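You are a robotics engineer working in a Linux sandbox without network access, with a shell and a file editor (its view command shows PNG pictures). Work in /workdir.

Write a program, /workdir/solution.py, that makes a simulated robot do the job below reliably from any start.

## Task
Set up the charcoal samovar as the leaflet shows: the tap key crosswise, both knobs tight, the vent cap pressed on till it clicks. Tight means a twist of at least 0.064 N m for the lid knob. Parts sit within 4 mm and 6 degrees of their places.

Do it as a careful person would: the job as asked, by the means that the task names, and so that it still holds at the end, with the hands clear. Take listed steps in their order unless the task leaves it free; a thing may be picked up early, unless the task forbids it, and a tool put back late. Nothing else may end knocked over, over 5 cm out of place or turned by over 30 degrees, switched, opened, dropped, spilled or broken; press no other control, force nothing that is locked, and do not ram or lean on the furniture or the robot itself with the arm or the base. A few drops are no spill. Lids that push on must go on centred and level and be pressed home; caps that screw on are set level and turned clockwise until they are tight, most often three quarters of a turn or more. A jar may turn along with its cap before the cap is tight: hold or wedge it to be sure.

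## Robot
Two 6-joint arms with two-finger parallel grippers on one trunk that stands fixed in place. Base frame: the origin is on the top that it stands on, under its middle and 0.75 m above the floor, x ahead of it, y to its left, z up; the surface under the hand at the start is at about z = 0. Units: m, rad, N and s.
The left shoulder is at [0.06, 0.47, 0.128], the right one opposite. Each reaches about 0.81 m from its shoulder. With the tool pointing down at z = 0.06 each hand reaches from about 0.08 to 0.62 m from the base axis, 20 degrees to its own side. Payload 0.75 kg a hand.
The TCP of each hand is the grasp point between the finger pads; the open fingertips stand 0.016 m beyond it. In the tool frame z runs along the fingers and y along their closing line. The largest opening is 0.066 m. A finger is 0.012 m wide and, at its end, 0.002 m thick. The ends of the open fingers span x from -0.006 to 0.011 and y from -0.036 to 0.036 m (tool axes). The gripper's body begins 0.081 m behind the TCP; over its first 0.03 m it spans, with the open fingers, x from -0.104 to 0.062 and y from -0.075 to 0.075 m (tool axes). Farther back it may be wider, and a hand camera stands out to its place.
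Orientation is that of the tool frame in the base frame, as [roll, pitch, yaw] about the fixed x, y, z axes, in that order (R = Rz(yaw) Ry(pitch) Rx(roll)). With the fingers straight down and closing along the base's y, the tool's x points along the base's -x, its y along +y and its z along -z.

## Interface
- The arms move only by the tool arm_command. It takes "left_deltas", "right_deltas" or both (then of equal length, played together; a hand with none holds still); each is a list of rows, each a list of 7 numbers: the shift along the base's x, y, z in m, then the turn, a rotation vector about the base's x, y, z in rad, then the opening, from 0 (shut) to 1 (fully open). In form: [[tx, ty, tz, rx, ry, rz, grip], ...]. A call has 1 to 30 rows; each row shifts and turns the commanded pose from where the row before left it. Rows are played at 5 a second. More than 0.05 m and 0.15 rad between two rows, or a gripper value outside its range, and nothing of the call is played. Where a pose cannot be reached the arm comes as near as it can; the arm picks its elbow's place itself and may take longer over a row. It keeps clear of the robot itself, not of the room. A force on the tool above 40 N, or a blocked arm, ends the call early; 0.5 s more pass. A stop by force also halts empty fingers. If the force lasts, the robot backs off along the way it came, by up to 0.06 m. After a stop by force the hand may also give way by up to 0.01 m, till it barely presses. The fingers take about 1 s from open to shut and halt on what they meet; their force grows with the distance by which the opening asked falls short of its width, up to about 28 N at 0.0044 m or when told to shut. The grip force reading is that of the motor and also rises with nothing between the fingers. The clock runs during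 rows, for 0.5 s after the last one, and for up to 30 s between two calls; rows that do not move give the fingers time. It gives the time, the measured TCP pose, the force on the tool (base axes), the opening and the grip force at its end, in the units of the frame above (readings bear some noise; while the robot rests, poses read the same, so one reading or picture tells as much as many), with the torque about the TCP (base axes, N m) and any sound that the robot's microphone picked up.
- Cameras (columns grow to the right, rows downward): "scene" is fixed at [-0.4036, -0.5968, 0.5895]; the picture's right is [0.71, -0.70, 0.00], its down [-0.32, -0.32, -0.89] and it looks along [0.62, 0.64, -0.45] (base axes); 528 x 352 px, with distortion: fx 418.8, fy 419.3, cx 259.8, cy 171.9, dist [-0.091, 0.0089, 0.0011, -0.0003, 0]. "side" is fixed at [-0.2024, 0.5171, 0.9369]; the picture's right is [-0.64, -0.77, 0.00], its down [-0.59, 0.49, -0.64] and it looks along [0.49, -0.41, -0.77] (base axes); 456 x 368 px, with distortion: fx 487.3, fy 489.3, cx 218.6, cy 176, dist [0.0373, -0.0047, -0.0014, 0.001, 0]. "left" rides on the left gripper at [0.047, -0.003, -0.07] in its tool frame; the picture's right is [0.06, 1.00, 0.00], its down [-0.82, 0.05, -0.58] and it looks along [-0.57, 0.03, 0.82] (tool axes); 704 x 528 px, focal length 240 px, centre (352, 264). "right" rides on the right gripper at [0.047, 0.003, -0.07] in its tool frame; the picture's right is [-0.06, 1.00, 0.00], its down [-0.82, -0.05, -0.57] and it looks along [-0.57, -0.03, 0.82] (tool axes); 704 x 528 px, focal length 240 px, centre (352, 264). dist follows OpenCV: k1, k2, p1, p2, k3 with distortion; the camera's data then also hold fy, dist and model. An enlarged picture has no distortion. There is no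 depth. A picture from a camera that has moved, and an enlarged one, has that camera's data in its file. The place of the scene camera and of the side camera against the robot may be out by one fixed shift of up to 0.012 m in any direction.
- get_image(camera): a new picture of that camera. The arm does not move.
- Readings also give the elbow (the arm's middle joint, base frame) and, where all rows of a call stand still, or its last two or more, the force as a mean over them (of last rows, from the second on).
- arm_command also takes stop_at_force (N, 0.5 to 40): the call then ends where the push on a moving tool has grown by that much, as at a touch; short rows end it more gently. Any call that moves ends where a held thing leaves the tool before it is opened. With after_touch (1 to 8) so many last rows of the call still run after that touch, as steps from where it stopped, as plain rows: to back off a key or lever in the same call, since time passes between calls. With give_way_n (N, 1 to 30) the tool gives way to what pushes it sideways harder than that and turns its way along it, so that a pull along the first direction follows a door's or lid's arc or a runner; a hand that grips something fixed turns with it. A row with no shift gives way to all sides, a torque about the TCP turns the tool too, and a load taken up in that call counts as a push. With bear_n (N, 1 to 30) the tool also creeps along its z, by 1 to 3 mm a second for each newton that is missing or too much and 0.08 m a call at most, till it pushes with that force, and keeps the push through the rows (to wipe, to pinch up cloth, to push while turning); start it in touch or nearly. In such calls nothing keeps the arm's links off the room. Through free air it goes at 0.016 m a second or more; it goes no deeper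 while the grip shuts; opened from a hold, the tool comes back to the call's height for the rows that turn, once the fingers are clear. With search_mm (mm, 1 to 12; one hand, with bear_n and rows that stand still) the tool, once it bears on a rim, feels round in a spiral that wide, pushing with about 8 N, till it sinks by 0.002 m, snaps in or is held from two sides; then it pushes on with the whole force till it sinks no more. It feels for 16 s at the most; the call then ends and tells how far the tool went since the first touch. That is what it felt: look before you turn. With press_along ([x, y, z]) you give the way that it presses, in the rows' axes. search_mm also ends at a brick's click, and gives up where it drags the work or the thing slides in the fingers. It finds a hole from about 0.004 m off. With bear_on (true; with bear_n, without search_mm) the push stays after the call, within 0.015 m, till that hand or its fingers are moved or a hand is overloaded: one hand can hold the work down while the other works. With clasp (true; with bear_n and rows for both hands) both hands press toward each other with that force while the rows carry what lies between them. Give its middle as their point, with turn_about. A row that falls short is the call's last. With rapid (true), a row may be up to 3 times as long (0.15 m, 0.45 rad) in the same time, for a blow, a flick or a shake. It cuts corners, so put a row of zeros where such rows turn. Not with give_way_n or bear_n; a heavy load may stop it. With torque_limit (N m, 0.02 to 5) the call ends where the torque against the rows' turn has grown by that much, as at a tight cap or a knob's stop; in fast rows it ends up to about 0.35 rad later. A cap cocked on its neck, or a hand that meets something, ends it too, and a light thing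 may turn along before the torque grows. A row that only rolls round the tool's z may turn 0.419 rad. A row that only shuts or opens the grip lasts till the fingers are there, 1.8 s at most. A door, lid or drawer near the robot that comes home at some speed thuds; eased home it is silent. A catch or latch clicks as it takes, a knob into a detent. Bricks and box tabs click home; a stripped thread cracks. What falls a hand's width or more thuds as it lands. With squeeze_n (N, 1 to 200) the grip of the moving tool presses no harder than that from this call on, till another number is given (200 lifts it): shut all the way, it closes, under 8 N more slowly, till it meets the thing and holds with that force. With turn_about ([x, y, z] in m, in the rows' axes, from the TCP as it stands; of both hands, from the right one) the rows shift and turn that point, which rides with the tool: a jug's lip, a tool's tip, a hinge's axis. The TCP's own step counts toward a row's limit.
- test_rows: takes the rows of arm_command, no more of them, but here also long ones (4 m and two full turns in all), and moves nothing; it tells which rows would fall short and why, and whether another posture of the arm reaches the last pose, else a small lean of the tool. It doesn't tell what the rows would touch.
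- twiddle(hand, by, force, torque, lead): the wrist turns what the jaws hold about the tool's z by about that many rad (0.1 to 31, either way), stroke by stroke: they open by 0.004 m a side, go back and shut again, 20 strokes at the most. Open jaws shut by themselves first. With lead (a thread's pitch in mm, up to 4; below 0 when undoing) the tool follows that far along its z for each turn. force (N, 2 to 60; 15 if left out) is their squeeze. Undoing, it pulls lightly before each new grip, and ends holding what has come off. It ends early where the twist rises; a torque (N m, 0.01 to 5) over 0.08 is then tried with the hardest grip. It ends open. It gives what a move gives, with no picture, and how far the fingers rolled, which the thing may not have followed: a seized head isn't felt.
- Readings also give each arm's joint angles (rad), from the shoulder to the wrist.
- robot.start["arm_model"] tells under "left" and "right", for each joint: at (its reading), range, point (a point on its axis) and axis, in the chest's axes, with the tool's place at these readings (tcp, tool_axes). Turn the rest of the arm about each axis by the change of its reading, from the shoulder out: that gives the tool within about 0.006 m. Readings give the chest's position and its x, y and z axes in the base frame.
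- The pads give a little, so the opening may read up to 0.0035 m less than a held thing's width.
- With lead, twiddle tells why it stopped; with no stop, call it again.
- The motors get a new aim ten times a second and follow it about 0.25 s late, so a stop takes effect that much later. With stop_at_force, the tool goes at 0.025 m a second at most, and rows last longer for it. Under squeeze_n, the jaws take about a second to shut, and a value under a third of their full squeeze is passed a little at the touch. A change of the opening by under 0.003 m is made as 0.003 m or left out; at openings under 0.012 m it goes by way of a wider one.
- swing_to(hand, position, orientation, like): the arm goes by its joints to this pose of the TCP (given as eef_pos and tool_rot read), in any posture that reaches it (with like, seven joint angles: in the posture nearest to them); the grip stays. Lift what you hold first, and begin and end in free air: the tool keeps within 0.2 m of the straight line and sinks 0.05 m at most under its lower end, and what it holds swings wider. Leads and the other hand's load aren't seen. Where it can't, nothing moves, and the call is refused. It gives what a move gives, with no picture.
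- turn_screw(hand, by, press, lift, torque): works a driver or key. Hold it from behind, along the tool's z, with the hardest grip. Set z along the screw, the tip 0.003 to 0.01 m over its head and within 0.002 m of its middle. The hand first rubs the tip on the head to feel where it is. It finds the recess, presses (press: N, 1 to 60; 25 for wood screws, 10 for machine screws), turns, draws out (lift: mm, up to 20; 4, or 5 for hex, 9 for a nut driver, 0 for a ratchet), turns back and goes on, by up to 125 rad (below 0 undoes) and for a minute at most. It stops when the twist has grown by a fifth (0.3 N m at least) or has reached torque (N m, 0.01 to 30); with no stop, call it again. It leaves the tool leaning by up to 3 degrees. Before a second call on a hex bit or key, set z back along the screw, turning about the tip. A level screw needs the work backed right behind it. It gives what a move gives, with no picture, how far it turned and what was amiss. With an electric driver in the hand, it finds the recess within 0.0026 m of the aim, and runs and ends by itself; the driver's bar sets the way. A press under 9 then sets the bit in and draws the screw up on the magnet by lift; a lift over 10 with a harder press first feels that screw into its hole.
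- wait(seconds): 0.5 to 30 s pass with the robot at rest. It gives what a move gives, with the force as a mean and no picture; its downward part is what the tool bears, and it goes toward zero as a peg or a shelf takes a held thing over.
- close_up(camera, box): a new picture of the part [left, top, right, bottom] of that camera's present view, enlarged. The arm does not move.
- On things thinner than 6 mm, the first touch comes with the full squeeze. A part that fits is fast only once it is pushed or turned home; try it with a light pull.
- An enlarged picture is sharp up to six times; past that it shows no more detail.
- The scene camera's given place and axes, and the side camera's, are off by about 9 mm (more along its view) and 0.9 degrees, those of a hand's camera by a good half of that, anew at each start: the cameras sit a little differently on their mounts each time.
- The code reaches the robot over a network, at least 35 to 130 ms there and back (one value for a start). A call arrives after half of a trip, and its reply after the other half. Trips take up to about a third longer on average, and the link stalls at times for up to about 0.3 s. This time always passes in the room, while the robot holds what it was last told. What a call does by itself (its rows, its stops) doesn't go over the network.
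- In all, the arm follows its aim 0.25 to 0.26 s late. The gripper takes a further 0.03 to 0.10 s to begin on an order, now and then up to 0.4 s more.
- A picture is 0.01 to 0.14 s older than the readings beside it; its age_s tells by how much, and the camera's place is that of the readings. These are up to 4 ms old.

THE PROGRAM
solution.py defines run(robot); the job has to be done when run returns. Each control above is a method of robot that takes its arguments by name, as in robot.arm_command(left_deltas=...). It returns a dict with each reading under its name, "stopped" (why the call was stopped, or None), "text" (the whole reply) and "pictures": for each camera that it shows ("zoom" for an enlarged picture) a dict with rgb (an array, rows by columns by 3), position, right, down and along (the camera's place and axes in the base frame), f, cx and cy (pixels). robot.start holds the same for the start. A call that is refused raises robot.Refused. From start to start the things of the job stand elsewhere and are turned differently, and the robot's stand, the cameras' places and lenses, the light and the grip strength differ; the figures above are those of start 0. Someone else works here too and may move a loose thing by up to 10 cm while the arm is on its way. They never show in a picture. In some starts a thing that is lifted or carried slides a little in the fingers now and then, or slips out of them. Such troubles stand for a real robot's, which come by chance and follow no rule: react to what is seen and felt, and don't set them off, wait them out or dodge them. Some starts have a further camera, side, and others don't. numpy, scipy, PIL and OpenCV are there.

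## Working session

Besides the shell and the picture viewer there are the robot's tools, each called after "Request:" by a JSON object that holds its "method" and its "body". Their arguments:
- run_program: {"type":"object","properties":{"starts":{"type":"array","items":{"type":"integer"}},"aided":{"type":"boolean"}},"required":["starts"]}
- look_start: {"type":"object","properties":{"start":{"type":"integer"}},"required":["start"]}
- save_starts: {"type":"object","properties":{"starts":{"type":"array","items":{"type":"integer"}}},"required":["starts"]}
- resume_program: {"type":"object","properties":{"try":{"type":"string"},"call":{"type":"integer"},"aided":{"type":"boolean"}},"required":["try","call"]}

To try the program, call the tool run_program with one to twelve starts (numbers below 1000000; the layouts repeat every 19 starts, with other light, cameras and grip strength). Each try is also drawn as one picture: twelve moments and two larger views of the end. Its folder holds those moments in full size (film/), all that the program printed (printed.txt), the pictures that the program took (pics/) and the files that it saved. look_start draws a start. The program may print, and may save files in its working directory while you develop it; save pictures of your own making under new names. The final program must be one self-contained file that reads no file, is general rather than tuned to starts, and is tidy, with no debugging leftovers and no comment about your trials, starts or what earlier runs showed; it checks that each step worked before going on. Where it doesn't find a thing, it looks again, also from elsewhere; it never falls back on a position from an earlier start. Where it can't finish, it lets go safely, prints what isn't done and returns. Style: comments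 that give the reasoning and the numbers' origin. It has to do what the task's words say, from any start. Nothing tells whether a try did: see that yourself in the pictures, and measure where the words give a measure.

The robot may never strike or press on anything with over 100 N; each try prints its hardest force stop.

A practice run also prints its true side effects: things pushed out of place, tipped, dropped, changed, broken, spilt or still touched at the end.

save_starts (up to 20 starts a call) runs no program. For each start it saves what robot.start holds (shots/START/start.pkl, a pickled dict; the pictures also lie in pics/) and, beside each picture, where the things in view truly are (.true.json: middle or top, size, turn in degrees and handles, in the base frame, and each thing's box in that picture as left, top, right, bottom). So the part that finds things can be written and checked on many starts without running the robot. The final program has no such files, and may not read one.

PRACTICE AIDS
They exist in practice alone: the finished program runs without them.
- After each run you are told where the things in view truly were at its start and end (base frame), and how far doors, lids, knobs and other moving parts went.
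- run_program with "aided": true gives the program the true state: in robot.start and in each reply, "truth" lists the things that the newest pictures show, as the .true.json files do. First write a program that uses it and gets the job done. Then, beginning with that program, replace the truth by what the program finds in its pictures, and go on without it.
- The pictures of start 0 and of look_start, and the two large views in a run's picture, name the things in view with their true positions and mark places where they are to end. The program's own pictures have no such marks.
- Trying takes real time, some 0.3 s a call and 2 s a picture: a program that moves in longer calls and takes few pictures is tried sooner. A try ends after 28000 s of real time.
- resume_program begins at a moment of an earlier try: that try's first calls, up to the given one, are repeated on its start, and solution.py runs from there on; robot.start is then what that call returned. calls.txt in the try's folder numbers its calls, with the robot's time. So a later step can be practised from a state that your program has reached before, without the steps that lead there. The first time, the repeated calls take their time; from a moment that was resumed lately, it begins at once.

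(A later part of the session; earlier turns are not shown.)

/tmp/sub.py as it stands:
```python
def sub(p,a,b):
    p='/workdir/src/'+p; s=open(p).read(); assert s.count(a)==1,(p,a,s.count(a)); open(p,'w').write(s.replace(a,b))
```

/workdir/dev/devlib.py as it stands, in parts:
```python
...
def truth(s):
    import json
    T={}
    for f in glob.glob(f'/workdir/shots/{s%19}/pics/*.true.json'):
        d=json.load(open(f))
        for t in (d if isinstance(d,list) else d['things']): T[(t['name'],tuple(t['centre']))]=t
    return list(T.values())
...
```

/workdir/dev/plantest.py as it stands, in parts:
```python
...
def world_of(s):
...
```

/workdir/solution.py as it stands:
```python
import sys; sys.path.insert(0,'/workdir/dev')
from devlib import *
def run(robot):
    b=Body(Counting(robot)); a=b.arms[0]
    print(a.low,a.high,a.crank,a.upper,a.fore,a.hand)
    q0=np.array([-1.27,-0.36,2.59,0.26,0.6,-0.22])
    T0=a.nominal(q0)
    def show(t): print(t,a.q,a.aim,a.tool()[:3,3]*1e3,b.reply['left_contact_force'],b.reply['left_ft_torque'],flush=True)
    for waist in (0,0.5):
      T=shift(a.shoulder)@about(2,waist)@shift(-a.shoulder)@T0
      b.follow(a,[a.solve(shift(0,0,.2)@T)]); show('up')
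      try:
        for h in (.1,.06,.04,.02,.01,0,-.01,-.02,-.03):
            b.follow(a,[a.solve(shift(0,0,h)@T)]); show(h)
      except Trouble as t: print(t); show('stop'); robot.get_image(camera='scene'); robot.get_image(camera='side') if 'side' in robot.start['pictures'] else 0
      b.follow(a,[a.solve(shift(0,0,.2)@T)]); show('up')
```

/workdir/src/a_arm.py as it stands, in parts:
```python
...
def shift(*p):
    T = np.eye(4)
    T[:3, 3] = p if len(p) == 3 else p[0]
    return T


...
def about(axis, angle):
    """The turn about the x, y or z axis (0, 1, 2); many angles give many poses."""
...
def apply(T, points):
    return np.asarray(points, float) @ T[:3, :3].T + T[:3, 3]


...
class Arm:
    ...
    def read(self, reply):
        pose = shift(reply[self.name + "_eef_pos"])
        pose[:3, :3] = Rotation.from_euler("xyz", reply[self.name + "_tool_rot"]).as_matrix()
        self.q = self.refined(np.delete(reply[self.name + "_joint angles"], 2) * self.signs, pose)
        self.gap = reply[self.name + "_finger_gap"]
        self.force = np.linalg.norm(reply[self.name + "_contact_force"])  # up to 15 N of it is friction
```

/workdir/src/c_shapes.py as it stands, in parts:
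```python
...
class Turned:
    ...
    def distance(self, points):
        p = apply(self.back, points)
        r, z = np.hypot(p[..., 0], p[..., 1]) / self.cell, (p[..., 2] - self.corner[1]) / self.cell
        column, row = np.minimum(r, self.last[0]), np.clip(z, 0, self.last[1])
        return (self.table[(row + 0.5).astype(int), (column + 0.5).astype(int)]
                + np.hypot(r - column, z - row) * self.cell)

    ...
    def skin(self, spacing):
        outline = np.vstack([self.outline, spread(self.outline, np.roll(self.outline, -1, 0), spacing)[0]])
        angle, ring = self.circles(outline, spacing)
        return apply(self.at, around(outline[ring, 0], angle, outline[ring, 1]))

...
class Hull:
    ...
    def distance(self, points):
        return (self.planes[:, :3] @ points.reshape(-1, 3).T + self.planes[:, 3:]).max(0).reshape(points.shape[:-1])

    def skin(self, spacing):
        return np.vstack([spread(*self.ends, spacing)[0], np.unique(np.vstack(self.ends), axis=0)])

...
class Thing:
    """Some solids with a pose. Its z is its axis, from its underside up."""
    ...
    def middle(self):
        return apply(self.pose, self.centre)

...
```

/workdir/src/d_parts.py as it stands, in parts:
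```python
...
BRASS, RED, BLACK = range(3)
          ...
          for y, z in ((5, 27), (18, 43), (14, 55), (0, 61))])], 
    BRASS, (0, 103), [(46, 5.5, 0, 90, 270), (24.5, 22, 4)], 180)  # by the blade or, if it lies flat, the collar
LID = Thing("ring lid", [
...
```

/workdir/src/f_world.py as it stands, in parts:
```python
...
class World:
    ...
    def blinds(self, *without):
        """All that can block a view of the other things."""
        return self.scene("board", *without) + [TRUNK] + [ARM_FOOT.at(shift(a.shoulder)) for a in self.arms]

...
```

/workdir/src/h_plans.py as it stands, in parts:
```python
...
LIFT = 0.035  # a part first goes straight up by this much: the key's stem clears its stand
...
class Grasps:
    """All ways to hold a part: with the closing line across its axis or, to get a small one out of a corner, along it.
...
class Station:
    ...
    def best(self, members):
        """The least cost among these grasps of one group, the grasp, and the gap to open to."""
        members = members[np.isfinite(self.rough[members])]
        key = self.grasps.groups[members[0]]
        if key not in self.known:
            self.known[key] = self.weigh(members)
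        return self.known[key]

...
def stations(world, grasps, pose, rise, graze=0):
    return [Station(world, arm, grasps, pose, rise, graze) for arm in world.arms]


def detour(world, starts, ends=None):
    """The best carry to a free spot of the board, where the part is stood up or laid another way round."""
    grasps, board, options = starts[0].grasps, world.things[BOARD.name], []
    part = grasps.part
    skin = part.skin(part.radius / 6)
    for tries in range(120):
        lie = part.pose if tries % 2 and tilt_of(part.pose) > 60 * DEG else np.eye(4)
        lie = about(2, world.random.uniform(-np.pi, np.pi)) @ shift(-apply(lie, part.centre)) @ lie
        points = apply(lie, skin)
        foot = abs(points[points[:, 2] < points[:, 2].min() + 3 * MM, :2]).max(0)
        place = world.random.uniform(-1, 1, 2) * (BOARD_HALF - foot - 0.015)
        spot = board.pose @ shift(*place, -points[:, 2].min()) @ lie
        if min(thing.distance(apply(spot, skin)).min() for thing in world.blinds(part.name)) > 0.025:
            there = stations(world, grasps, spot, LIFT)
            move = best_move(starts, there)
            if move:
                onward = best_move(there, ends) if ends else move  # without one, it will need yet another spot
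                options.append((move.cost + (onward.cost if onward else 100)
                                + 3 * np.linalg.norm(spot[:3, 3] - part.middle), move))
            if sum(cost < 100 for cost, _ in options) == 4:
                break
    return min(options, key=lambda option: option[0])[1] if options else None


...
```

```bash
cd /workdir; cat src/g_eyes.py; cat dev/devlib.py; cat /tmp/t10.py /tmp/t13.py
```

```text
# ---------------------------------------------------------------- looking

def framed(things):
    """Points round these things, with a margin, for a close-up to show."""
    points = np.vstack([apply(thing.pose, thing.skin(thing.radius / 3)) for thing in things])
    out = points - points.mean(0)
    return points + 0.3 * out + 0.008 * unit(out)


class Eyes:
    """Takes pictures with the hand cameras and keeps the world up to date."""

    # Postures of the left arm (the right one's are their mirror images) that show every spot of the
    # table at least four times and bend each joint enough to tell its error from the others'.
    SURVEY = np.array([
        [-1.57, 0.25, 1.09, 0.71, 1.72, -1.29], [-0.73, 0.16, 1.23, -0.75, 1.77, -1.32],
        [-0.85, 0.27, 0.91, 0.42, 1.94, -1.88], [-1.13, -0.68, 1.70, -0.20, 1.65, -1.78],
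        [0.05, -0.25, 1.41, -0.29, 1.98, -1.64], [0.16, -0.65, 2.52, -0.94, 1.53, -1.24],
        [-1.40, -0.75, 2.22, 0.09, 1.69, -0.17], [-1.67, -0.01, 1.52, 0.09, 1.97, 0.28],
        [-1.69, 0.02, 1.80, 0.14, 1.56, 1.77], [-1.50, 0.19, 1.18, 0.71, 1.61, 1.62],
        [-1.48, -0.74, 1.88, 0.46, 1.79, 1.35], [-0.01, 0.06, 1.30, -0.84, 1.97, 1.40],
        [0.17, -0.44, 2.39, -0.90, 1.81, 1.79], [-0.13, -0.72, 2.60, -0.88, 0.92, 1.73]])
    REST = np.array([-0.3, -0.7, 1.85, 0, 1.75, 0])  # folded up beside its foot, out of the way

    def __init__(self, body, world):
        self.body, self.world = body, world

    def go(self, arm, q):
        self.body.follow(arm, self.world.route(arm, q))

    def park(self, arm):
        q = self.REST * arm.mirror
        if abs(arm.q - q).max() > 0.1:
            self.go(arm, q)

    def nearer(self, point):
        return min(self.body.arms, key=lambda arm: np.linalg.norm(arm.shoulder - point))

    def picture(self, arm, points=None):
        """The whole view of the arm's camera, or a close-up of these points."""
        if points is None:
            picture = self.body.robot.get_image(camera=arm.name)["pictures"][arm.name]
        else:
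            pixels = wide_pixels(arm.tool() @ arm.mount(), points)
            low, high = pixels.min(0), pixels.max(0)
            # A sixth of the picture's width is as far as enlarging helps.
            half = np.array([4, 3]) * np.clip(((high - low) / [8, 6]).max(), 14.75, 88)
            middle = np.clip((low + high) / 2, half, [704, 528] - half)
            picture = self.body.robot.close_up(
                camera=arm.name, box=[*map(float, middle - half), *map(float, middle + half)])["pictures"]["zoom"]
        return View(arm, self.body.other(arm), picture)

    def viewpoint(self, arm, points, rise, earlier=(), bearing=None):
        """A posture from which the arm's camera sees these points well.

        It looks down at about the angle rise, and from as far round from the earlier views as it
        can. Returns how good it is and the posture.
        """
        random, count = self.world.random, 4000
        middle = (points.min(0) + points.max(0)) / 2
        nearest = max(0.13, 2.2 * np.linalg.norm(points - middle, axis=1).max())
        away = nearest + random.uniform(0, 0.16, count)
        slope = np.clip(rise + random.normal(0, 12 * DEG, count), 0, 88 * DEG)
        ways = around(np.cos(slope), random.uniform(-np.pi, np.pi, count), np.sin(slope))
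        # The fingers fill the lower half of the picture, so aim with a spot in the upper half.
        cameras = (about(2, np.arctan2(ways[:, 1], ways[:, 0])) @ about(1, -np.pi / 2 - slope)
                   @ about(2, random.uniform(-np.pi, np.pi, count))
                   @ about(0, -random.uniform(14, 32, count) * DEG) @ about(1, random.uniform(-25, 25, count) * DEG))
        cameras[:, :3, 3] = middle + away[:, None] * ways
        tools = cameras @ inv(arm.mount())
        qs = arm.solve(tools)
        # The calibration holds best with the hand pointing down, as in the survey.
        cost = ((away - nearest) / 0.15 + abs(slope - rise) / (30 * DEG) + 0.1 * abs(qs - arm.q).sum(1)
                + 1.5 * np.maximum(0, tools[:, 2, 2] + 0.7) + arm.strain(qs))
        for view in earlier:
            cost += 2.5 * (ways @ unit(view.eye - middle)) ** 4
        order = np.argsort(cost)[:min(400, np.isfinite(cost).sum())]
        things = self.world.scene(arm.held and arm.held.name)
        other = self.body.other(arm)
        best = (np.inf, None)
        for some in np.array_split(order, 16):
            if len(some) and cost[some[0]] < best[0]:
                for k in some[self.world.clearance(arm, qs[some], held=arm.held) > 0.024]:
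                    if cost[k] < best[0]:
                        blocking = things + arm_things(arm, qs[k], arm.gap)[:2] + arm_things(other, other.q, other.gap)
                        seen = in_sight(points, cameras[k], blocking)
                        best = min(best, (cost[k] + 5 * (1 - seen.mean()), qs[k]), key=lambda pair: pair[0])
        return best

    def look(self, things, rises, arms, earlier=()):
        """Close-ups of these things from several sides."""
        views = list(earlier)
        points = np.vstack([apply(t.pose, t.skin(t.radius / 3)) for t in things])
        for rise in rises:
            (cost, q), arm = min([(self.viewpoint(arm, points, rise * DEG, views), arm) for arm in arms],
                                 key=lambda choice: choice[0][0])
            if q is not None:
                self.go(arm, q)
                views.append(self.picture(arm, framed(things)))
        return views[len(earlier):]

    def look_round(self, thing, rises):
        """Close-ups of a thing by the nearer hand, with the other out of the way."""
        arm = self.nearer(thing.middle)
        self.park(self.body.other(arm))
        return self.look([thing], rises, [arm])

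    def survey(self, postures=SURVEY):
        views = []
        for arm in self.body.arms:
            self.park(self.body.other(arm))
            for q in postures * arm.mirror:
                if self.world.clearance(arm, q)[0] > 0.01:
                    self.go(arm, q)
                    views.append(self.picture(arm))
        return views

    def take_stock(self, parts):
        """Calibrate the arms, then find the leaflet, the samovar, the board and these parts."""
        world, arms = self.world, self.body.arms
        # Till something is known, stay out of the room that the job's things could take up.
        world.things = {"unknown": Thing("unknown", [
            block((140, 800), (-250, 250), (0, 255)), block((340, 800), (-600, 600), (0, 265)),
            block((-100, 800), (-350, 350), (0, 100)), block((150, 800), (-600, 600), (0, 100))])}
        views = self.survey()
        self.park(arms[1])
        leaflet = leaning_board(calibrate(arms, views))
        world.things = {leaflet.name: leaflet} if leaflet else {}
        samovar = self.spot(SAMOVAR, views)
        board = BOARD.at(samovar.pose @ shift(-0.035, 0, 0))
        board = fit(board, views, [samovar, *world.blinds()], (20, 12, 6, 3, 2))
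        level = shift(*board.pose[:2, 3], samovar.pose[2, 3]) @ about(2, yaw_of(board.pose))
        world.floor = level[2, 3] - 0.008
        for thing in (samovar, BOARD.at(level), STAND.at(level)):
            world.things[thing.name] = thing
        for part in parts:
            world.things[part.name] = self.sightings(part, views)[0]
        for part in sorted(parts, key=lambda part: -world.things[part.name].middle[1]):
            self.find(part.name)

    def spot(self, samovar, views):
        """The samovar, wherever these views of the table show it. Only its brass stands higher than 0.1 m."""
        others = self.world.blinds(samovar.name)
        place = Votes(views, BRASS, others, (0, -0.4, 0.1), (0.6, 0.4, 0.26), 0.008).peaks(0.075, 1)[0]
        samovar = samovar.at(shift(*place, 0.008))
        views = clearest(samovar, views, others, 8)
        samovar = fit(samovar, views, others, (25, 18, 12, 8, 5, 3), samovar.solids[:1], (15 * MM, 1 * DEG, 1 * DEG))
        samovar = spun(samovar, views[:5], others)
        if agreement(samovar, views, others, blur=0.8 * MM).mean() < 0.35:
            raise Trouble("the samovar isn't to be seen")
        return samovar.at(levelled(samovar.pose, samovar.centre))

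    def sightings(self, part, views):
        """Where the part's colour shows in these views apart from what is known; likeliest first."""
        floor = self.world.floor
        votes = Votes(views, part.colour, self.world.blinds(part.name, STAND.name), (-0.1, -0.5, floor),
                      (0.65, 0.5, floor + 2 * part.centre[2] + 0.03), np.clip(part.radius / 12, 3 * MM, 10 * MM))
        guesses = [votes.guess(part, place, floor) for place in votes.peaks(part.radius, 5)]
        return [thing for _, thing in sorted(guesses, key=lambda guess: -guess[0])]

    def inspect(self, guess):
        """The part, exactly, if it lies about where it is guessed to."""
        world = self.world
        world.things[guess.name] = guess
        views = self.look_round(guess, (70, 45, 45))
        span = 0.012 + 0.2 * guess.radius
        ground = max(world.floor + 0.005, apply(guess.pose, guess.skin(0.005))[:, 2].min() - 0.004)
        guesses = [guess, *ways_to_lie(guess, guess.middle[:2], ground)]
        thing, merit = recognise(guesses, views, world.blinds(guess.name), (span, span, 0.007))
        log(' inspect', thing.name, thing.middle * 1e3, tilt_of(thing.pose) / DEG, merit)
        return thing if merit > SURE else None

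    def locate(self, guesses, base, views, spin=False):
        """A part and how sure that is, measured against the thing (named) that it sits on or is to go on.

        Each picture is first shifted so that it agrees on that thing, so the arms' errors drop out.
        The first guess is the likely one.
        """
        world, part = self.world, guesses[0]
        if base != BOARD.name:
            others = [*world.blinds(base, part.name), part]
            tilt = FIXED if base == SAMOVAR.name else 1 * DEG
            anchor = fit(world.things[base], views, others, (4, 3, 2, 1.2), doubt=(2 * MM, tilt, 1 * DEG))
            for view in views:
                there = fit(anchor, [view], others, (1.5, 1), doubt=(0.7 * MM, FIXED, FIXED))
                view.shift(anchor.pose @ inv(there.pose))
            log(' base', base, between(world.things[base].pose, anchor.pose) * 1e3, agreement(anchor, views, others).mean())
            if agreement(anchor, views, others).mean() < 0.37:
                keep(views, [anchor])
                raise Trouble(f"the {base} is no longer where it was")
            world.things[base] = anchor
        seen, merit = part, 0
        for some in (guesses[:1], guesses):
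            if merit < 0.55:
                found = recognise(some, views, world.blinds(part.name), (0.009, 0.009, 0.007), spin)
                seen, merit = max((seen, merit), found, key=lambda pair: pair[1])
        log(' locate', part.name, between(part.pose, seen.pose) * 1e3, merit)
        keep(views, [world.things[base], seen])
        return seen, merit

    def review(self):
        """Look at the samovar again in case it was pushed. What sits on it has gone with it."""
        world = self.world
        old = world.things[SAMOVAR.name]
        views, others = self.look_round(old, (35, 35, 35)), world.blinds(old.name)
        new = search([old], views, others, (0.03, 0.03, 0))[0]
        new = fit(new, views, others, (8, 5, 3, 2, 1.2), doubt=(10 * MM, FIXED, 15 * DEG))
        log('review', between(old.pose, new.pose) * 1e3, agreement(new, views, others).mean())
        keep(views, [new])
        if agreement(new, views, others).mean() < 0.33:
            new = self.spot(old, self.survey())
        for thing in list(world.things.values()):
            if thing is old or (thing.grips and thing.middle[2] > world.floor + 0.1):
                world.things[thing.name] = thing.at(new.pose @ inv(old.pose) @ thing.pose)

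    def find(self, name):
        """Look closely at a part; if it isn't where it was, look for it everywhere."""
        world = self.world
        last = world.things[name]
        thing = self.inspect(last)
        for _ in range(2):
            if not thing:
                guesses = self.sightings(last, self.survey())
                thing = next(filter(None, map(self.inspect, guesses[:3])), None)
        if not thing:
            raise Trouble(f"the {name} isn't to be seen")
        world.things[name] = thing
        return thing

    def recount(self, *without):
        """Someone may have moved a part, even into a hand's way. Find again any that isn't seen in its place."""
        parts = self.world.loose(*without)
        views = self.survey(self.SURVEY[3:4]) if parts else []
        for part in parts:
            # In whole views the agreement is over 0.4 where a part is, and up to 0.3 beside it.
            log(' recount', part.name, agreement(part, views, self.world.blinds(part.name), blur=1 * MM).mean()) if agreement(part, views, self.world.blinds(part.name), blur=1 * MM).mean() < 0.42 else 0  # DEV
            if agreement(part, views, self.world.blinds(part.name), blur=1 * MM).mean() < 0.37:
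                self.find(part.name)
import glob
for _f in sorted(glob.glob('/workdir/src/*.py')): exec(compile(open(_f).read(),_f,'exec'))
np.set_printoptions(precision=2,suppress=True,linewidth=200)
import pickle,os,sys,time
def save_views(views,path):
    pickle.dump([dict(arm=v.arm.name,rgb=v.rgb,focal=v.focal,centre=v.centre,q=v.q,post=[(a.name,q,g) for a,q,g in v.postures],errors={a.name:a.errors for a,_,_ in v.postures}) for v in views],open(path,'wb'))
def load_views(path,s=0):
    st=pickle.load(open(f'/workdir/shots/{s%19}/start.pkl','rb')); A={n:Arm(n,st) for n in('left','right')}; out=[]
    for d in pickle.load(open(path,'rb')):
        for n in A: A[n].errors=d['errors'][n]
        v=View.__new__(View); v.arm=A[d['arm']]; v.rgb,v.focal,v.centre,v.q=d['rgb'],d['focal'],d['centre'],d['q']; v.postures=[(A[n],q,g) for n,q,g in d['post']]
        v.smooth=cv2.GaussianBlur(v.rgb,(0,0),.8); v.place(); out.append(v)
    return list(A.values()),out
def truth(s):
    import json
    T={}
    for f in glob.glob(f'/workdir/shots/{s%19}/pics/*.true.json'):
        d=json.load(open(f))
        for t in (d if isinstance(d,list) else d['things']): T[(t['name'],tuple(t['centre']))]=t
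    return list(T.values())
def recast(arms,views):
    for arm in arms:
        grey=np.log(np.median([v.smooth[400:460,150:200] for v in views if v.arm is arm],(0,1,2))+8); arm.cast=grey-grey.mean()
NAMES={'samovar':'charcoal samovar','tap key':'tap key','ring lid':'ring lid','knob':'lid knob','vent cap':'steam vent cap','crown':'samovar crown','teapot':'small teapot','teapot lid':'small teapot lid'}
def versus(t,T,off=0):
    n=NAMES[t.name.replace('left ','').replace('right ','').replace('second ','').replace('first ','')]; sk=t.skin(.003); c=apply(t.pose,(sk.min(0)+sk.max(0))/2)-off
    b=min([x for x in T if x['name']==n],key=lambda x:np.linalg.norm(x['centre']-c)); return (c-b['centre'])*1e3,round(tilt_of(t.pose)/DEG),b['tilt'],round(wrap(yaw_of(t.pose)-(b['yaw']+90)*DEG)/DEG)
PARTS=dict(lid=LID,crown=CROWN,pot=POT,potlid=POT_LID,key=KEY,knob1=KNOB,knob2=KNOB,cap=CAP,samovar=SAMOVAR,board=BOARD)
PROTO={t.name:t for t in (SAMOVAR,BOARD,STAND,KEY,LID,KNOB,CAP,CROWN,POT,POT_LID)}
def proto(n): return PROTO['knob' if 'knob' in n else n]
def log(*a): print(*[np.round(x,1) if isinstance(x,np.ndarray) else round(float(x),2) if isinstance(x,(float,np.floating)) else x for x in a],flush=True)
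TRACE=[0]
def trace(*a):
    if TRACE[0]: log(*a)
_K=[0]
def keep(views,things):
    _K[0]+=1; save_views(views,f'k{_K[0]}.pkl'); pickle.dump(([(t.name,t.pose) for t in things],[v.pose for v in views]),open(f'k{_K[0]}t.pkl','wb'))
class Counting:
    def __init__(s,robot,start=None,n=0): s._r=robot; s.start=start or robot.start; s.n=n; s.Refused=robot.Refused
    def __getattr__(s,k):
        f=getattr(s._r,k)
        def g(**a):
            r=f(**a); s.n+=1
            if k not in('close_up','get_image','test_rows'):
                if 'out of reach' in r['text']: print('   #',s.n,[l for l in r['text'].split('\n') if 'out of reach' in l])
                t=' | '.join(l for l in r.get('text','').split('chest axes')[-1].split('\n')[1:] if 'so far' not in l)
                if t and 'twist' not in t and 'torque' not in t: print('   #',s.n,k,t[:160].replace('\n',' | '),flush=True)
            return r
        return g
def joined(l): return [('knob' if s.radius>.016 else 'vent cap',s.at[:3,3]) for s in l.solids[4:]] if l else []
def save(b,w,tag,**extra):
    pickle.dump(dict(n=b.robot.n,start={k:v for k,v in b.robot.start.items() if k!='pictures'},floor=w.floor,things={n:t.pose for n,t in w.things.items() if n!='leaflet'},solids={n:w.things[n].solids for n in ('ring lid','samovar') if n in w.things},
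      leaflet=np.vstack(w.things['leaflet'].solids[0].ends) if 'leaflet' in w.things else None,extra=extra,
      arms=[{**{k:getattr(a,k) for k in('errors','cast','q','gap','aim','slack','opening','sure')},'held':a.held and (a.held.name,a.held.pose)} for a in b.arms]),open(tag+'.state','wb')); print('saved',tag,'at call',b.robot.n,'t',b.reply['time_s'],flush=True)
def restore(robot,path):
    d=pickle.load(open(path,'rb')); b=Body(Counting(robot,d['start'],d['n']) if robot else type('R',(),dict(start=d['start']))); w=World(b.arms); w.floor=d['floor']
    for a,x in zip(b.arms,d['arms']):
        for k,v in x.items(): setattr(a,k,v)
        if a.held: a.held=proto(a.held[0]).at(a.held[1],a.held[0])
    w.things={n:proto(n).at(p,n) for n,p in d['things'].items()}
    for n,o in d.get('joined',[]): l=w.things['ring lid']; w.things['ring lid']=l.joined(PROTO[n].at(l.pose@shift(o)))
    for n,so in d.get('solids',{}).items(): t=w.things[n]; w.things[n]=Thing(n,so,t.colour,t.tilts/DEG,t.grips,t.symmetry).at(t.pose)
    if d['leaflet'] is not None: w.things['leaflet']=Thing('leaflet',[Hull(d['leaflet']/MM)])
    return b,w,d['extra']
def pic_views(run,nums,arms,gap=.066):
    """views rebuilt from a run's pictures (other arm taken as parked)"""
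    import json
    from PIL import Image
    out=[]
    for n in nums:
        f=glob.glob(f'{run}/pics/{n:03d}_*.png')[0]; d=json.load(open(f[:-3]+'json')); d=d.get('camera',d) if isinstance(d.get('camera'),dict) else d
        p=dict(d,rgb=np.array(Image.open(f).convert('RGB'))); C=np.eye(4); C[:3]=np.transpose([p[k] for k in("right","down","along","position")])
        name=[x for x in('left','right') if x in os.path.basename(f) or x==d.get('of') or x==d.get('camera') or x in str(d.get('name',''))]
        best=None
        for a in arms:
            if name and a.name not in name: continue
            z=copy.copy(a); z.errors=np.zeros(17); z.low=z.low-.19; z.high=z.high+.06; q=z.solve(C@inv(Arm.CAMERA[a.name]))
            if np.isfinite(q).all() and (best is None or np.linalg.norm(a.shoulder-C[:3,3])<np.linalg.norm(best[0].shoulder-C[:3,3])): best=(a,q)
        a,q=best; o=arms[a is arms[0]]; a.q=q; a.gap=gap; o.q=Eyes.REST*o.mirror; out.append(View(a,o,p))
    return out
def pic_numbers(run,kind): return sorted(int(os.path.basename(f)[:3]) for k in kind for f in glob.glob(f'{run}/pics/*_{k}.png') if not os.path.basename(f).startswith('000'))

def captruth(b):
    if 'truth' not in b.reply: return ''
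    T=b.robot.get_image(camera='scene')['truth']
    return [(t['name'][-3:],[round(x*1e3) for x in t['centre']],t['tilt']) for t in T if t['name'] in('steam vent cap','charcoal samovar')]
import sys; sys.path.insert(0,'/workdir/dev')
from plantest import *
for s in map(int,sys.argv[1:]):
    w,S=world_of(s); rng=np.random.default_rng(s); k0=w.things['tap key']; sk=KEY.skin(.003)
    while True:
        T=shift(*(k0.middle[:2]+rng.normal(0,.03,2)),0)@about(2,rng.uniform(0,6.3))@about(1,103*DEG)@shift(-KEY.centre); p=apply(T,sk)
        on=w.things['board'].distance(p*[1,1,0]+[0,0,.004])<0
        if on.any() and not on.all(): continue
        T=shift(0,0,-p[:,2].min()+.008*on.all())@T
        d=min(t.distance(apply(T,sk)).min() for t in w.blinds('tap key'))
        if d>0: break
    w.things['tap key']=KEY.at(T); print('\n',s,w.things['tap key'].middle*1e3,'free %.0f'%(d*1e3),end=' ')
    for k in range(5):
        t0=time.time()
        try: m,final=plan(w,w.things['tap key'],*((S@shift(-SOCKET,0,.104),.025) if tilt_of(w.things['tap key'].pose)>1 else (S@shift(-SOCKET,0,.093),.036)))
        except Trouble: print('NONE'); break
        w.things[m.part.name]=m.part.at(m.goal)
        print(f"{m.part.name} {m.arm.name[0]}{np.arccos(-m.grasp[2,2])/DEG:.0f}/{m.cost:.1f} at {m.goal[:2,3]*1e3} t{tilt_of(m.goal)/DEG:.0f} y{yaw_of(m.goal)/DEG:.0f} w{m.width*1e3:.0f} {time.time()-t0:.0f}s >",end=' ',flush=True)
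        if final: break
import sys; sys.path.insert(0,'/workdir/dev')
from plantest import *
K=Thing('tap key',KEY.solids,BRASS,(0,103),[(24.5,22,4),(9,14,5)],180)
for s in map(int,sys.argv[1:]):
    w,S=world_of(s); rng=np.random.default_rng(s); k0=w.things['tap key']; sk=KEY.skin(.003)
    while True:
        T=shift(*(k0.middle[:2]+rng.normal(0,.03,2)),0)@about(2,rng.uniform(0,6.3))@about(1,103*DEG)@shift(-KEY.centre); p=apply(T,sk)
        on=w.things['board'].distance(p*[1,1,0]+[0,0,.004])<0
        if on.any() and not on.all(): continue
        T=shift(0,0,-p[:,2].min()+.008*on.all())@T
        d=min(t.distance(apply(T,sk)).min() for t in w.blinds('tap key'))
        if d>0: break
    key=K.at(T); w.things['tap key']=key; G=Grasps(key); print(s,'collar',apply(inv(S)@T,[0,0,.025])*1e3,'axis',T[:3,2]*100)
    for arm in w.arms:
        st=Station(w,arm,G,key.pose,.035); ok=np.flatnonzero(np.isfinite(st.rough))
        for wd in np.unique(G.widths):
            m=ok[G.widths[ok]==wd]
            if not len(m): continue
            r=w.clearance(arm,st.qs[:3,m].reshape(-1,6),wd+.008,alone=True,graze=.0035).reshape(3,-1).min(0); i=m[r.argmax()]
            Tt=arm.tool(st.qs[0,i]); gap=wd+.008
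            F=apply(Tt,np.vstack([w.FINGER_POINTS[0]+[0,gap/2,0],w.FINGER_POINTS[1]-[0,gap/2,0]])); P=apply(Tt,w.PALM_POINTS)
            print('  ',arm.name,round(r.max()*1e3,1),wd,'z',Tt[:3,2]*100,'y',Tt[:3,1]*100,{t.name:(float(round(t.distance(F).min()*1e3,1)),round(t.distance(P).min()*1e3)-8) for t in [*w.things.values(),TRUNK] if min(t.distance(F).min(),t.distance(P).min())<.015})
```

```bash
cd /workdir; cat dev/plantest.py; cat /tmp/sub.py; cat build.py; cat > /tmp/t14.py <<'EOF'
import sys; sys.path.insert(0,'/workdir/dev')
from plantest import *
K=Thing('tap key',KEY.solids,BRASS,(0,103),[(46, 5.5, 0, 90, 270),(24.5,22,4),(9,14,5)],180)
for s in map(int,sys.argv[1:]):
    w,S=world_of(s); rng=np.random.default_rng(s); k0=w.things['tap key']; sk=KEY.skin(.003)
    while True:
        T=shift(*(k0.middle[:2]+rng.normal(0,.03,2)),0)@about(2,rng.uniform(0,6.3))@about(1,103*DEG)@shift(-KEY.centre); p=apply(T,sk)
        on=w.things['board'].distance(p*[1,1,0]+[0,0,.004])<0
        if on.any() and not on.all(): continue
        T=shift(0,0,-p[:,2].min()+.008*on.all())@T
        d=min(t.distance(apply(T,sk)).min() for t in w.blinds('tap key'))
        if d>0: break
    key=K.at(T); w.things['tap key']=key; G=Grasps(key); print(s,'collar',apply(inv(S)@T,[0,0,.025])*1e3,'axis',T[:3,2]*100)
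    t0=time.time()
    starts=stations(w,G,key.pose,LIFT,.0035)
    for st in starts:
        res=[]
        for g in np.unique(G.groups[np.isfinite(st.rough)]):
            c,k,gap=st.best(np.flatnonzero(G.groups==g))
            if k is not None: res.append((round(c,1),round(G.widths[k]*1e3),round(np.arccos(-G.poses[k][2,2])/DEG)))
        print(st.arm.name,len(res),sorted(res)[:8],time.time()-t0)
EOF
python3 /tmp/t14.py 0 5 13
```

```text
import sys; sys.path.insert(0,'/workdir/dev')
from draw import *
np.set_printoptions(precision=0)
def world_of(s):
    st=pickle.load(open(f'/workdir/shots/{s}/start.pkl','rb')); arms=[Arm(n,st) for n in('left','right')]; w=World(arms); T=truth(s); k=0
    for a in arms: a.q=Eyes.REST*a.mirror
    c=[t for t in T if t['name']=='charcoal samovar'][0]['centre']; S=shift(c[0]+.041,c[1],.008)
    for t in (SAMOVAR.at(S),BOARD.at(S@shift(-.035,0,0)),STAND.at(S@shift(-.035,0,0))): w.things[t.name]=t
    for P in (KEY,LID,KNOB,CAP,CROWN,POT,POT_LID):
        for i,t in enumerate([t for t in T if t['name']==NAMES[P.name]]):
            R=about(2,(t['yaw']+90)*DEG)@about(1,t['tilt']*DEG) if t['tilt']>60 or P.round else about(2,(t['yaw']+90)*DEG)
            sk=P.skin(.003); p=shift(t['centre'])@R@shift(-(sk.min(0)+sk.max(0))/2); n=P.name+(str(i) if P is KNOB else '')
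            z=apply(p,sk); low=min(z[:,2].min(),w.things['board'].distance(z).min()); w.things[n]=P.at(shift(0,0,-low)@p,n)
    l=[t for t in T if 'leaflet' in t['name']][0]['centre']; x,y=l[0]*1e3,l[1]*1e3
    w.things['leaflet']=Thing('leaflet',[Hull([(x+dx,y+dy,z) for dy in(-215,215) for dx,z in((-97,0),(97,0),(30,270),(97,270))])])
    return w,S
if __name__=='__main__':
  for s in map(int,sys.argv[1:]):
    print('\n',s,end=' '); w,S=world_of(s); L=S@shift(0,0,.179)
    for n,g,rise,lean in (('tap key',S@shift(-SOCKET,0,.094),.035,180),('ring lid',L,.058,60),('knob0',L@shift(0,STUD,.011),.022,180),('knob1',L@shift(0,-STUD,.011),.022,180),('vent cap',L@shift(-VENT,0,.011),.02,180),('crown',S@shift(0,0,.2077),.038,60),('teapot',S@shift(0,0,.2397),.018,60),('teapot lid',S@shift(0,0,.308),.018,60)):
        if n not in w.things: continue
        o=[]; t0=time.time()
        try:
          for k in range(3):
            m,final=plan(w,w.things[n],g,rise); w.things[n]=w.things[n].at(m.goal)
            o.append(f"{m.arm.name[0]}{np.arccos(-m.grasp[2,2])/DEG:.0f}/{m.cost:.1f}"+(('' if w.things[n].round or abs(wrap(2*yaw_of(m.goal)))<.1 else f' yaw{yaw_of(m.goal)/DEG:.0f}') if final else f' at {m.goal[:2,3]*1e3} t{tilt_of(m.goal)/DEG:.0f}')+f' w{m.width*1e3:.0f}')
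            if final: break
        except Trouble as e: o.append('NONE'); w.things[n]=w.things[n].at(g)
        print(n[-6:],'>'.join(o),'%.0fs'%(time.time()-t0),end='; ',flush=True)
def sub(p,a,b):
    p='/workdir/src/'+p; s=open(p).read(); assert s.count(a)==1,(p,a,s.count(a)); open(p,'w').write(s.replace(a,b))
"""Concatenate src/*.py into one file without the development lines."""
import glob,re,sys,ast
out=[]
for f in sorted(glob.glob('/workdir/src/*.py')):
    for line in open(f).read().split('\n')[:-1]:
        if re.match(r'\s*(log|trace|keep|save)\(',line) or line.endswith('# DEV'): continue
        out.append(line.rstrip())
s='\n'.join(out)+'\n'
for a,b in (("Body(Counting(robot))","Body(robot)"),("def work(self, first=0):","def work(self):"),("in list(enumerate(self.steps))[first:]:","in enumerate(self.steps):")):
    assert s.count(a)==1,a
    s=s.replace(a,b)
ast.parse(s)
open(sys.argv[1] if len(sys.argv)>1 else '/workdir/solution.py','w').write(s)
print(len(s.split('\n')),'lines')
0 collar [-98. 143.  11.] axis [ 84. -49. -22.]
left 6 [(np.float64(1.3), 14, 100), (np.float64(1.3), 14, 105), (np.float64(1.6), 14, 105), (np.float64(1.7), 14, 100), (np.float64(1.9), 14, 100), (np.float64(2.2), 14, 95)] 3.9896130561828613
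right 0 [] 6.552337884902954
5 collar [-136.   87.   11.] axis [-97. -10. -22.]
left 3 [(np.float64(1.9), 14, 70), (np.float64(2.1), 14, 65), (np.float64(2.2), 14, 70)] 3.4708502292633057
right 3 [(np.float64(2.3), 14, 70), (np.float64(2.4), 14, 65), (np.float64(2.6), 14, 70)] 6.642971754074097
13 collar [-71.  99.  11.] axis [ 38. -90. -22.]
left 2 [(np.float64(2.3), 14, 100), (np.float64(2.3), 14, 105)] 3.776651382446289
right 1 [(np.float64(1.9), 14, 100)] 6.561731815338135
```

```bash
cd /workdir; cat > /tmp/e.py <<'EOF'
exec(open('/tmp/sub.py').read())
sub('d_parts.py',"""    BRASS, (0, 103), [(46, 5.5, 0, 90, 270), (24.5, 22, 4)], 180)  # by the blade or, if it lies flat, the collar""",
"""    BRASS, (0, 103), [(46, 5.5, 0, 90, 270), (24.5, 22, 4), (9, 14, 5)], 180)  # blade; if it lies flat, collar or stem""")
sub('h_plans.py',"there = stations(world, grasps, spot, LIFT)\n","there = stations(world, grasps, spot, LIFT, starts[0].graze)\n")
EOF
python3 /tmp/e.py; (python3 /tmp/t10.py 0 5 1 2 > /tmp/o1.txt &) ; python3 /tmp/t10.py 13 3 4 7 > /tmp/o2.txt; sleep 20; cat /tmp/o1.txt /tmp/o2.txt
```

```text
 0 [228. 109.  15.] free 6 tap key l100/10.5 at [ 150. -139.] t103 y51 w14 32s > tap key r105/8.4 at [ 151. -162.] t103 y34 w22 32s > tap key r90/9.0 at [190. -25.] t0 y30 w22 18s > 
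 5 [206.  60.  15.] free 8 tap key r70/10.3 at [ 330. -187.] t103 y-68 w14 29s > tap key r85/8.9 at [240. -25.] t0 y0 w22 9s > 
 1 [122. 189.  15.] free 4 tap key l85/8.8 at [140.  25.] t0 y-30 w22 18s > 
 13 [296. 107.  15.] free 15 tap key r100/10.7 at [ 413. -144.] t103 y68 w14 37s > tap key r105/11.1 at [ 206. -121.] t103 y51 w14 28s > tap key l90/9.2 at [240.  25.] t0 y-0 w22 13s > 
 3 [ 47. 134.   7.] free 60 tap key l65/7.9 at [190. -25.] t0 y-30 w22 16s > 
 4 [216. 180.  15.] free 33 tap key r75/9.7 at [240. -25.] t0 y0 w22 12s > 
 7 [223. 184.  15.] free 18 tap key l85/9.7 at [190.  25.] t0 y-30 w22 14s > 
```

```bash
cd /workdir; (timeout 500 python3 dev/plantest.py 3 5 7 12 > /tmp/o1.txt &) ; timeout 500 python3 dev/plantest.py 13 1 4 0 > /tmp/o2.txt; sleep 10; cat /tmp/o1.txt /tmp/o2.txt
```

```text
 3 ap key l105/8.7 at [212. 215.] t103 w22>l105/8.7 at [179. 234.] t103 w22>l90/8.4 at [220. 205.] t103 w22 111s; ng lid l20/3.8 w56 1s; knob0 r65/4.2 w25 7s; knob1 r75/3.4 w25 5s; 
 13 ap key l0/1.5 w6 1s; ng lid l15/3.7 w56 1s; knob0 l35/2.7 w25 5s; knob1 r75/4.3 w25 7s; nt cap l60/4.8 w17 10s; crown l20/4.3 w62 2s; teapot r40/3.8 w54 1s; ot lid r45/3.2 w18 2s; 
 1 ap key l0/1.6 w6 1s; ng lid l5/4.1 w56 1s; knob0 l40/2.7 w25 5s; knob1 r5/1.1 w25 1s; nt cap l55/4.4 w17 15s; crown l10/4.1 w62 2s; teapot r30/3.4 w54 2s; ot lid r35/2.9 w18 2s; 
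 4 ap key l0/1.6 w6 1s; ng lid l25/4.2 w56 1s; knob0 r25/1.6 w25 3s; knob1 r5/1.1 w25 3s; nt cap r55/4.3 w17 8s; crown l30/4.6 w62 2s; teapot r30/3.4 w54 1s; ot lid r35/2.9 w18 1s; 
 0 ap key l25/2.7 w6 2s; ng lid l20/3.8 w56 1s; knob0 r75/5.4 w25 7s; knob1 r35/2.7 w25 6s; nt cap r65/5.0 w17 16s; crown l25/4.5 w62 2s; teapot r25/3.3 w54 1s; ot lid r30/2.7 w18 1s; 
```

```bash
cd /workdir; sleep 100; cat /tmp/o1.txt; cat > /tmp/t15.py <<'EOF'
import sys; sys.path.insert(0,'/workdir/dev')
from devlib import *
for s in range(19):
    print(s,[(t['name'][-7:],t['tilt'],[round(x*1e3) for x in t['centre']]) for t in truth(s) if (t['tilt']>5 and 'leaf' not in t['name']) or t['name']=='tap key'])
EOF
python3 /tmp/t15.py
```

```text
 3 ap key l105/8.7 at [212. 215.] t103 w22>l105/8.7 at [179. 234.] t103 w22>l90/8.4 at [220. 205.] t103 w22 111s; ng lid l20/3.8 w56 1s; knob0 r65/4.2 w25 7s; knob1 r75/3.4 w25 5s; nt cap r10/2.6 w17 5s; crown l25/4.5 w62 2s; teapot r25/3.3 w54 1s; ot lid r30/2.7 w18 1s; 
 5 ap key l0/1.6 w6 1s; ng lid l25/4.2 w56 1s; knob0 r45/3.8 w25 4s; knob1 r90/3.8 w25 6s; nt cap l90/9.6 at [344. 256.] t88 w22>l50/4.1 w17 24s; crown l30/4.6 w62 2s; teapot r30/3.4 w54 1s; ot lid r35/2.9 w18 2s; 
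 7 ap key l25/2.2 w6 2s; ng lid l10/3.3 w56 1s; knob0 l0/1.1 w25 1s; knob1 r95/3.9 w25 7s; nt cap r15/2.7 w17 5s; crown l15/4.2 w62 2s; teapot r35/3.6 w54 2s; ot lid r40/3.0 w18 2s; 
 12 ap key l65/8.1 at [215. 238.] t0 w22>l0/1.5 w6 36s; ng lid l15/3.7 w56 1s; 0 [('tap key', 0, [225, 125, 39]), ('id knob', 93, [223, -223, 21]), ('id knob', 93, [145, -211, 21]), ('ent cap', 81, [118, 107, 10])]
1 [('tap key', 0, [130, 150, 41]), ('r crown', 13, [62, 267, 25]), ('id knob', 93, [196, 171, 21]), ('ent cap', 90, [153, -124, 17])]
2 [('tap key', 0, [180, 200, 41]), ('pot lid', 18, [147, -245, 21]), ('id knob', 93, [0, -146, 13]), ('ent cap', 90, [240, -113, 17])]
3 [('tap key', 103, [51, 150, 10]), ('r crown', 15, [154, 294, 26]), ('id knob', 93, [134, -244, 20]), ('id knob', 93, [201, -192, 21])]
4 [('tap key', 0, [235, 176, 39]), ('pot lid', 16, [224, -348, 21]), ('ent cap', 90, [182, -240, 17])]
5 [('tap key', 0, [230, 100, 41]), ('id knob', 93, [93, -189, 13]), ('id knob', 93, [199, -188, 20]), ('ent cap', 88, [280, -180, 16])]
6 [('tap key', 0, [180, 150, 41]), ('id knob', 93, [234, -132, 20]), ('id knob', 93, [132, -130, 20]), ('ent cap', 88, [138, 186, 16])]
7 [('tap key', 0, [223, 175, 39]), ('id knob', 93, [53, -151, 13])]
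8 [('tap key', 103, [78, -206, 10]), ('id knob', 93, [129, -170, 20]), ('id knob', 93, [245, -203, 21]), ('ent cap', 88, [130, -135, 16])]
9 [('tap key', 0, [196, 184, 39]), ('r crown', 13, [112, 300, 25]), ('id knob', 93, [127, 165, 20]), ('id knob', 93, [94, -106, 13])]
10 [('tap key', 0, [268, 235, 39]), ('r crown', 13, [187, 385, 25]), ('id knob', 105, [169, -24, 15]), ('id knob', 93, [200, -111, 21]), ('ent cap', 90, [249, -127, 17])]
11 [('tap key', 0, [239, 189, 39]), ('r crown', 14, [215, 347, 25]), ('id knob', 93, [271, -134, 21]), ('id knob', 93, [66, -167, 13]), ('ent cap', 90, [221, -112, 17])]
12 [('tap key', 103, [247, 218, 18]), ('r crown', 13, [195, 345, 25]), (' teapot', 12, [497, -188, 42]), ('id knob', 93, [285, -178, 20]), ('id knob', 93, [102, 48, 13]), ('ent cap', 88, [193, 169, 16])]
13 [('tap key', 0, [241, 199, 39]), ('ing lid', 7, [347, 340, 22]), ('id knob', 93, [177, 148, 21]), ('id knob', 93, [295, -155, 21]), ('ent cap', 90, [249, -151, 17])]
14 [('tap key', 0, [189, 236, 39]), ('pot lid', 20, [256, -243, 22]), ('id knob', 93, [209, -69, 21]), ('id knob', 103, [169, 89, 14]), ('ent cap', 90, [253, -114, 17])]
15 [('tap key', 1, [180, 176, 41]), ('id knob', 75, [54, -30, 12]), ('id knob', 93, [200, -129, 21]), ('ent cap', 90, [236, -111, 17])]
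16 [('tap key', 0, [180, 100, 41]), ('r crown', 14, [127, 270, 25]), ('id knob', 93, [94, 48, 13]), ('ent cap', 88, [217, -193, 16])]
17 [('tap key', 0, [262, 224, 39]), ('ing lid', 7, [392, 387, 22]), ('id knob', 93, [279, -64, 21]), ('id knob', 93, [294, -114, 21])]
18 [('tap key', 0, [227, 155, 39]), ('id knob', 93, [214, -193, 21]), ('id knob', 93, [124, -83, 20]), ('ent cap', 88, [153, -198, 16])]
```

```bash
cd /workdir; pkill -f plantest; printf "import sys; sys.path.insert(0,'/workdir/dev')\nfrom devlib import *\n" > solution.py; cp -r src /tmp/src_bak5
```

```text
(no output)
```

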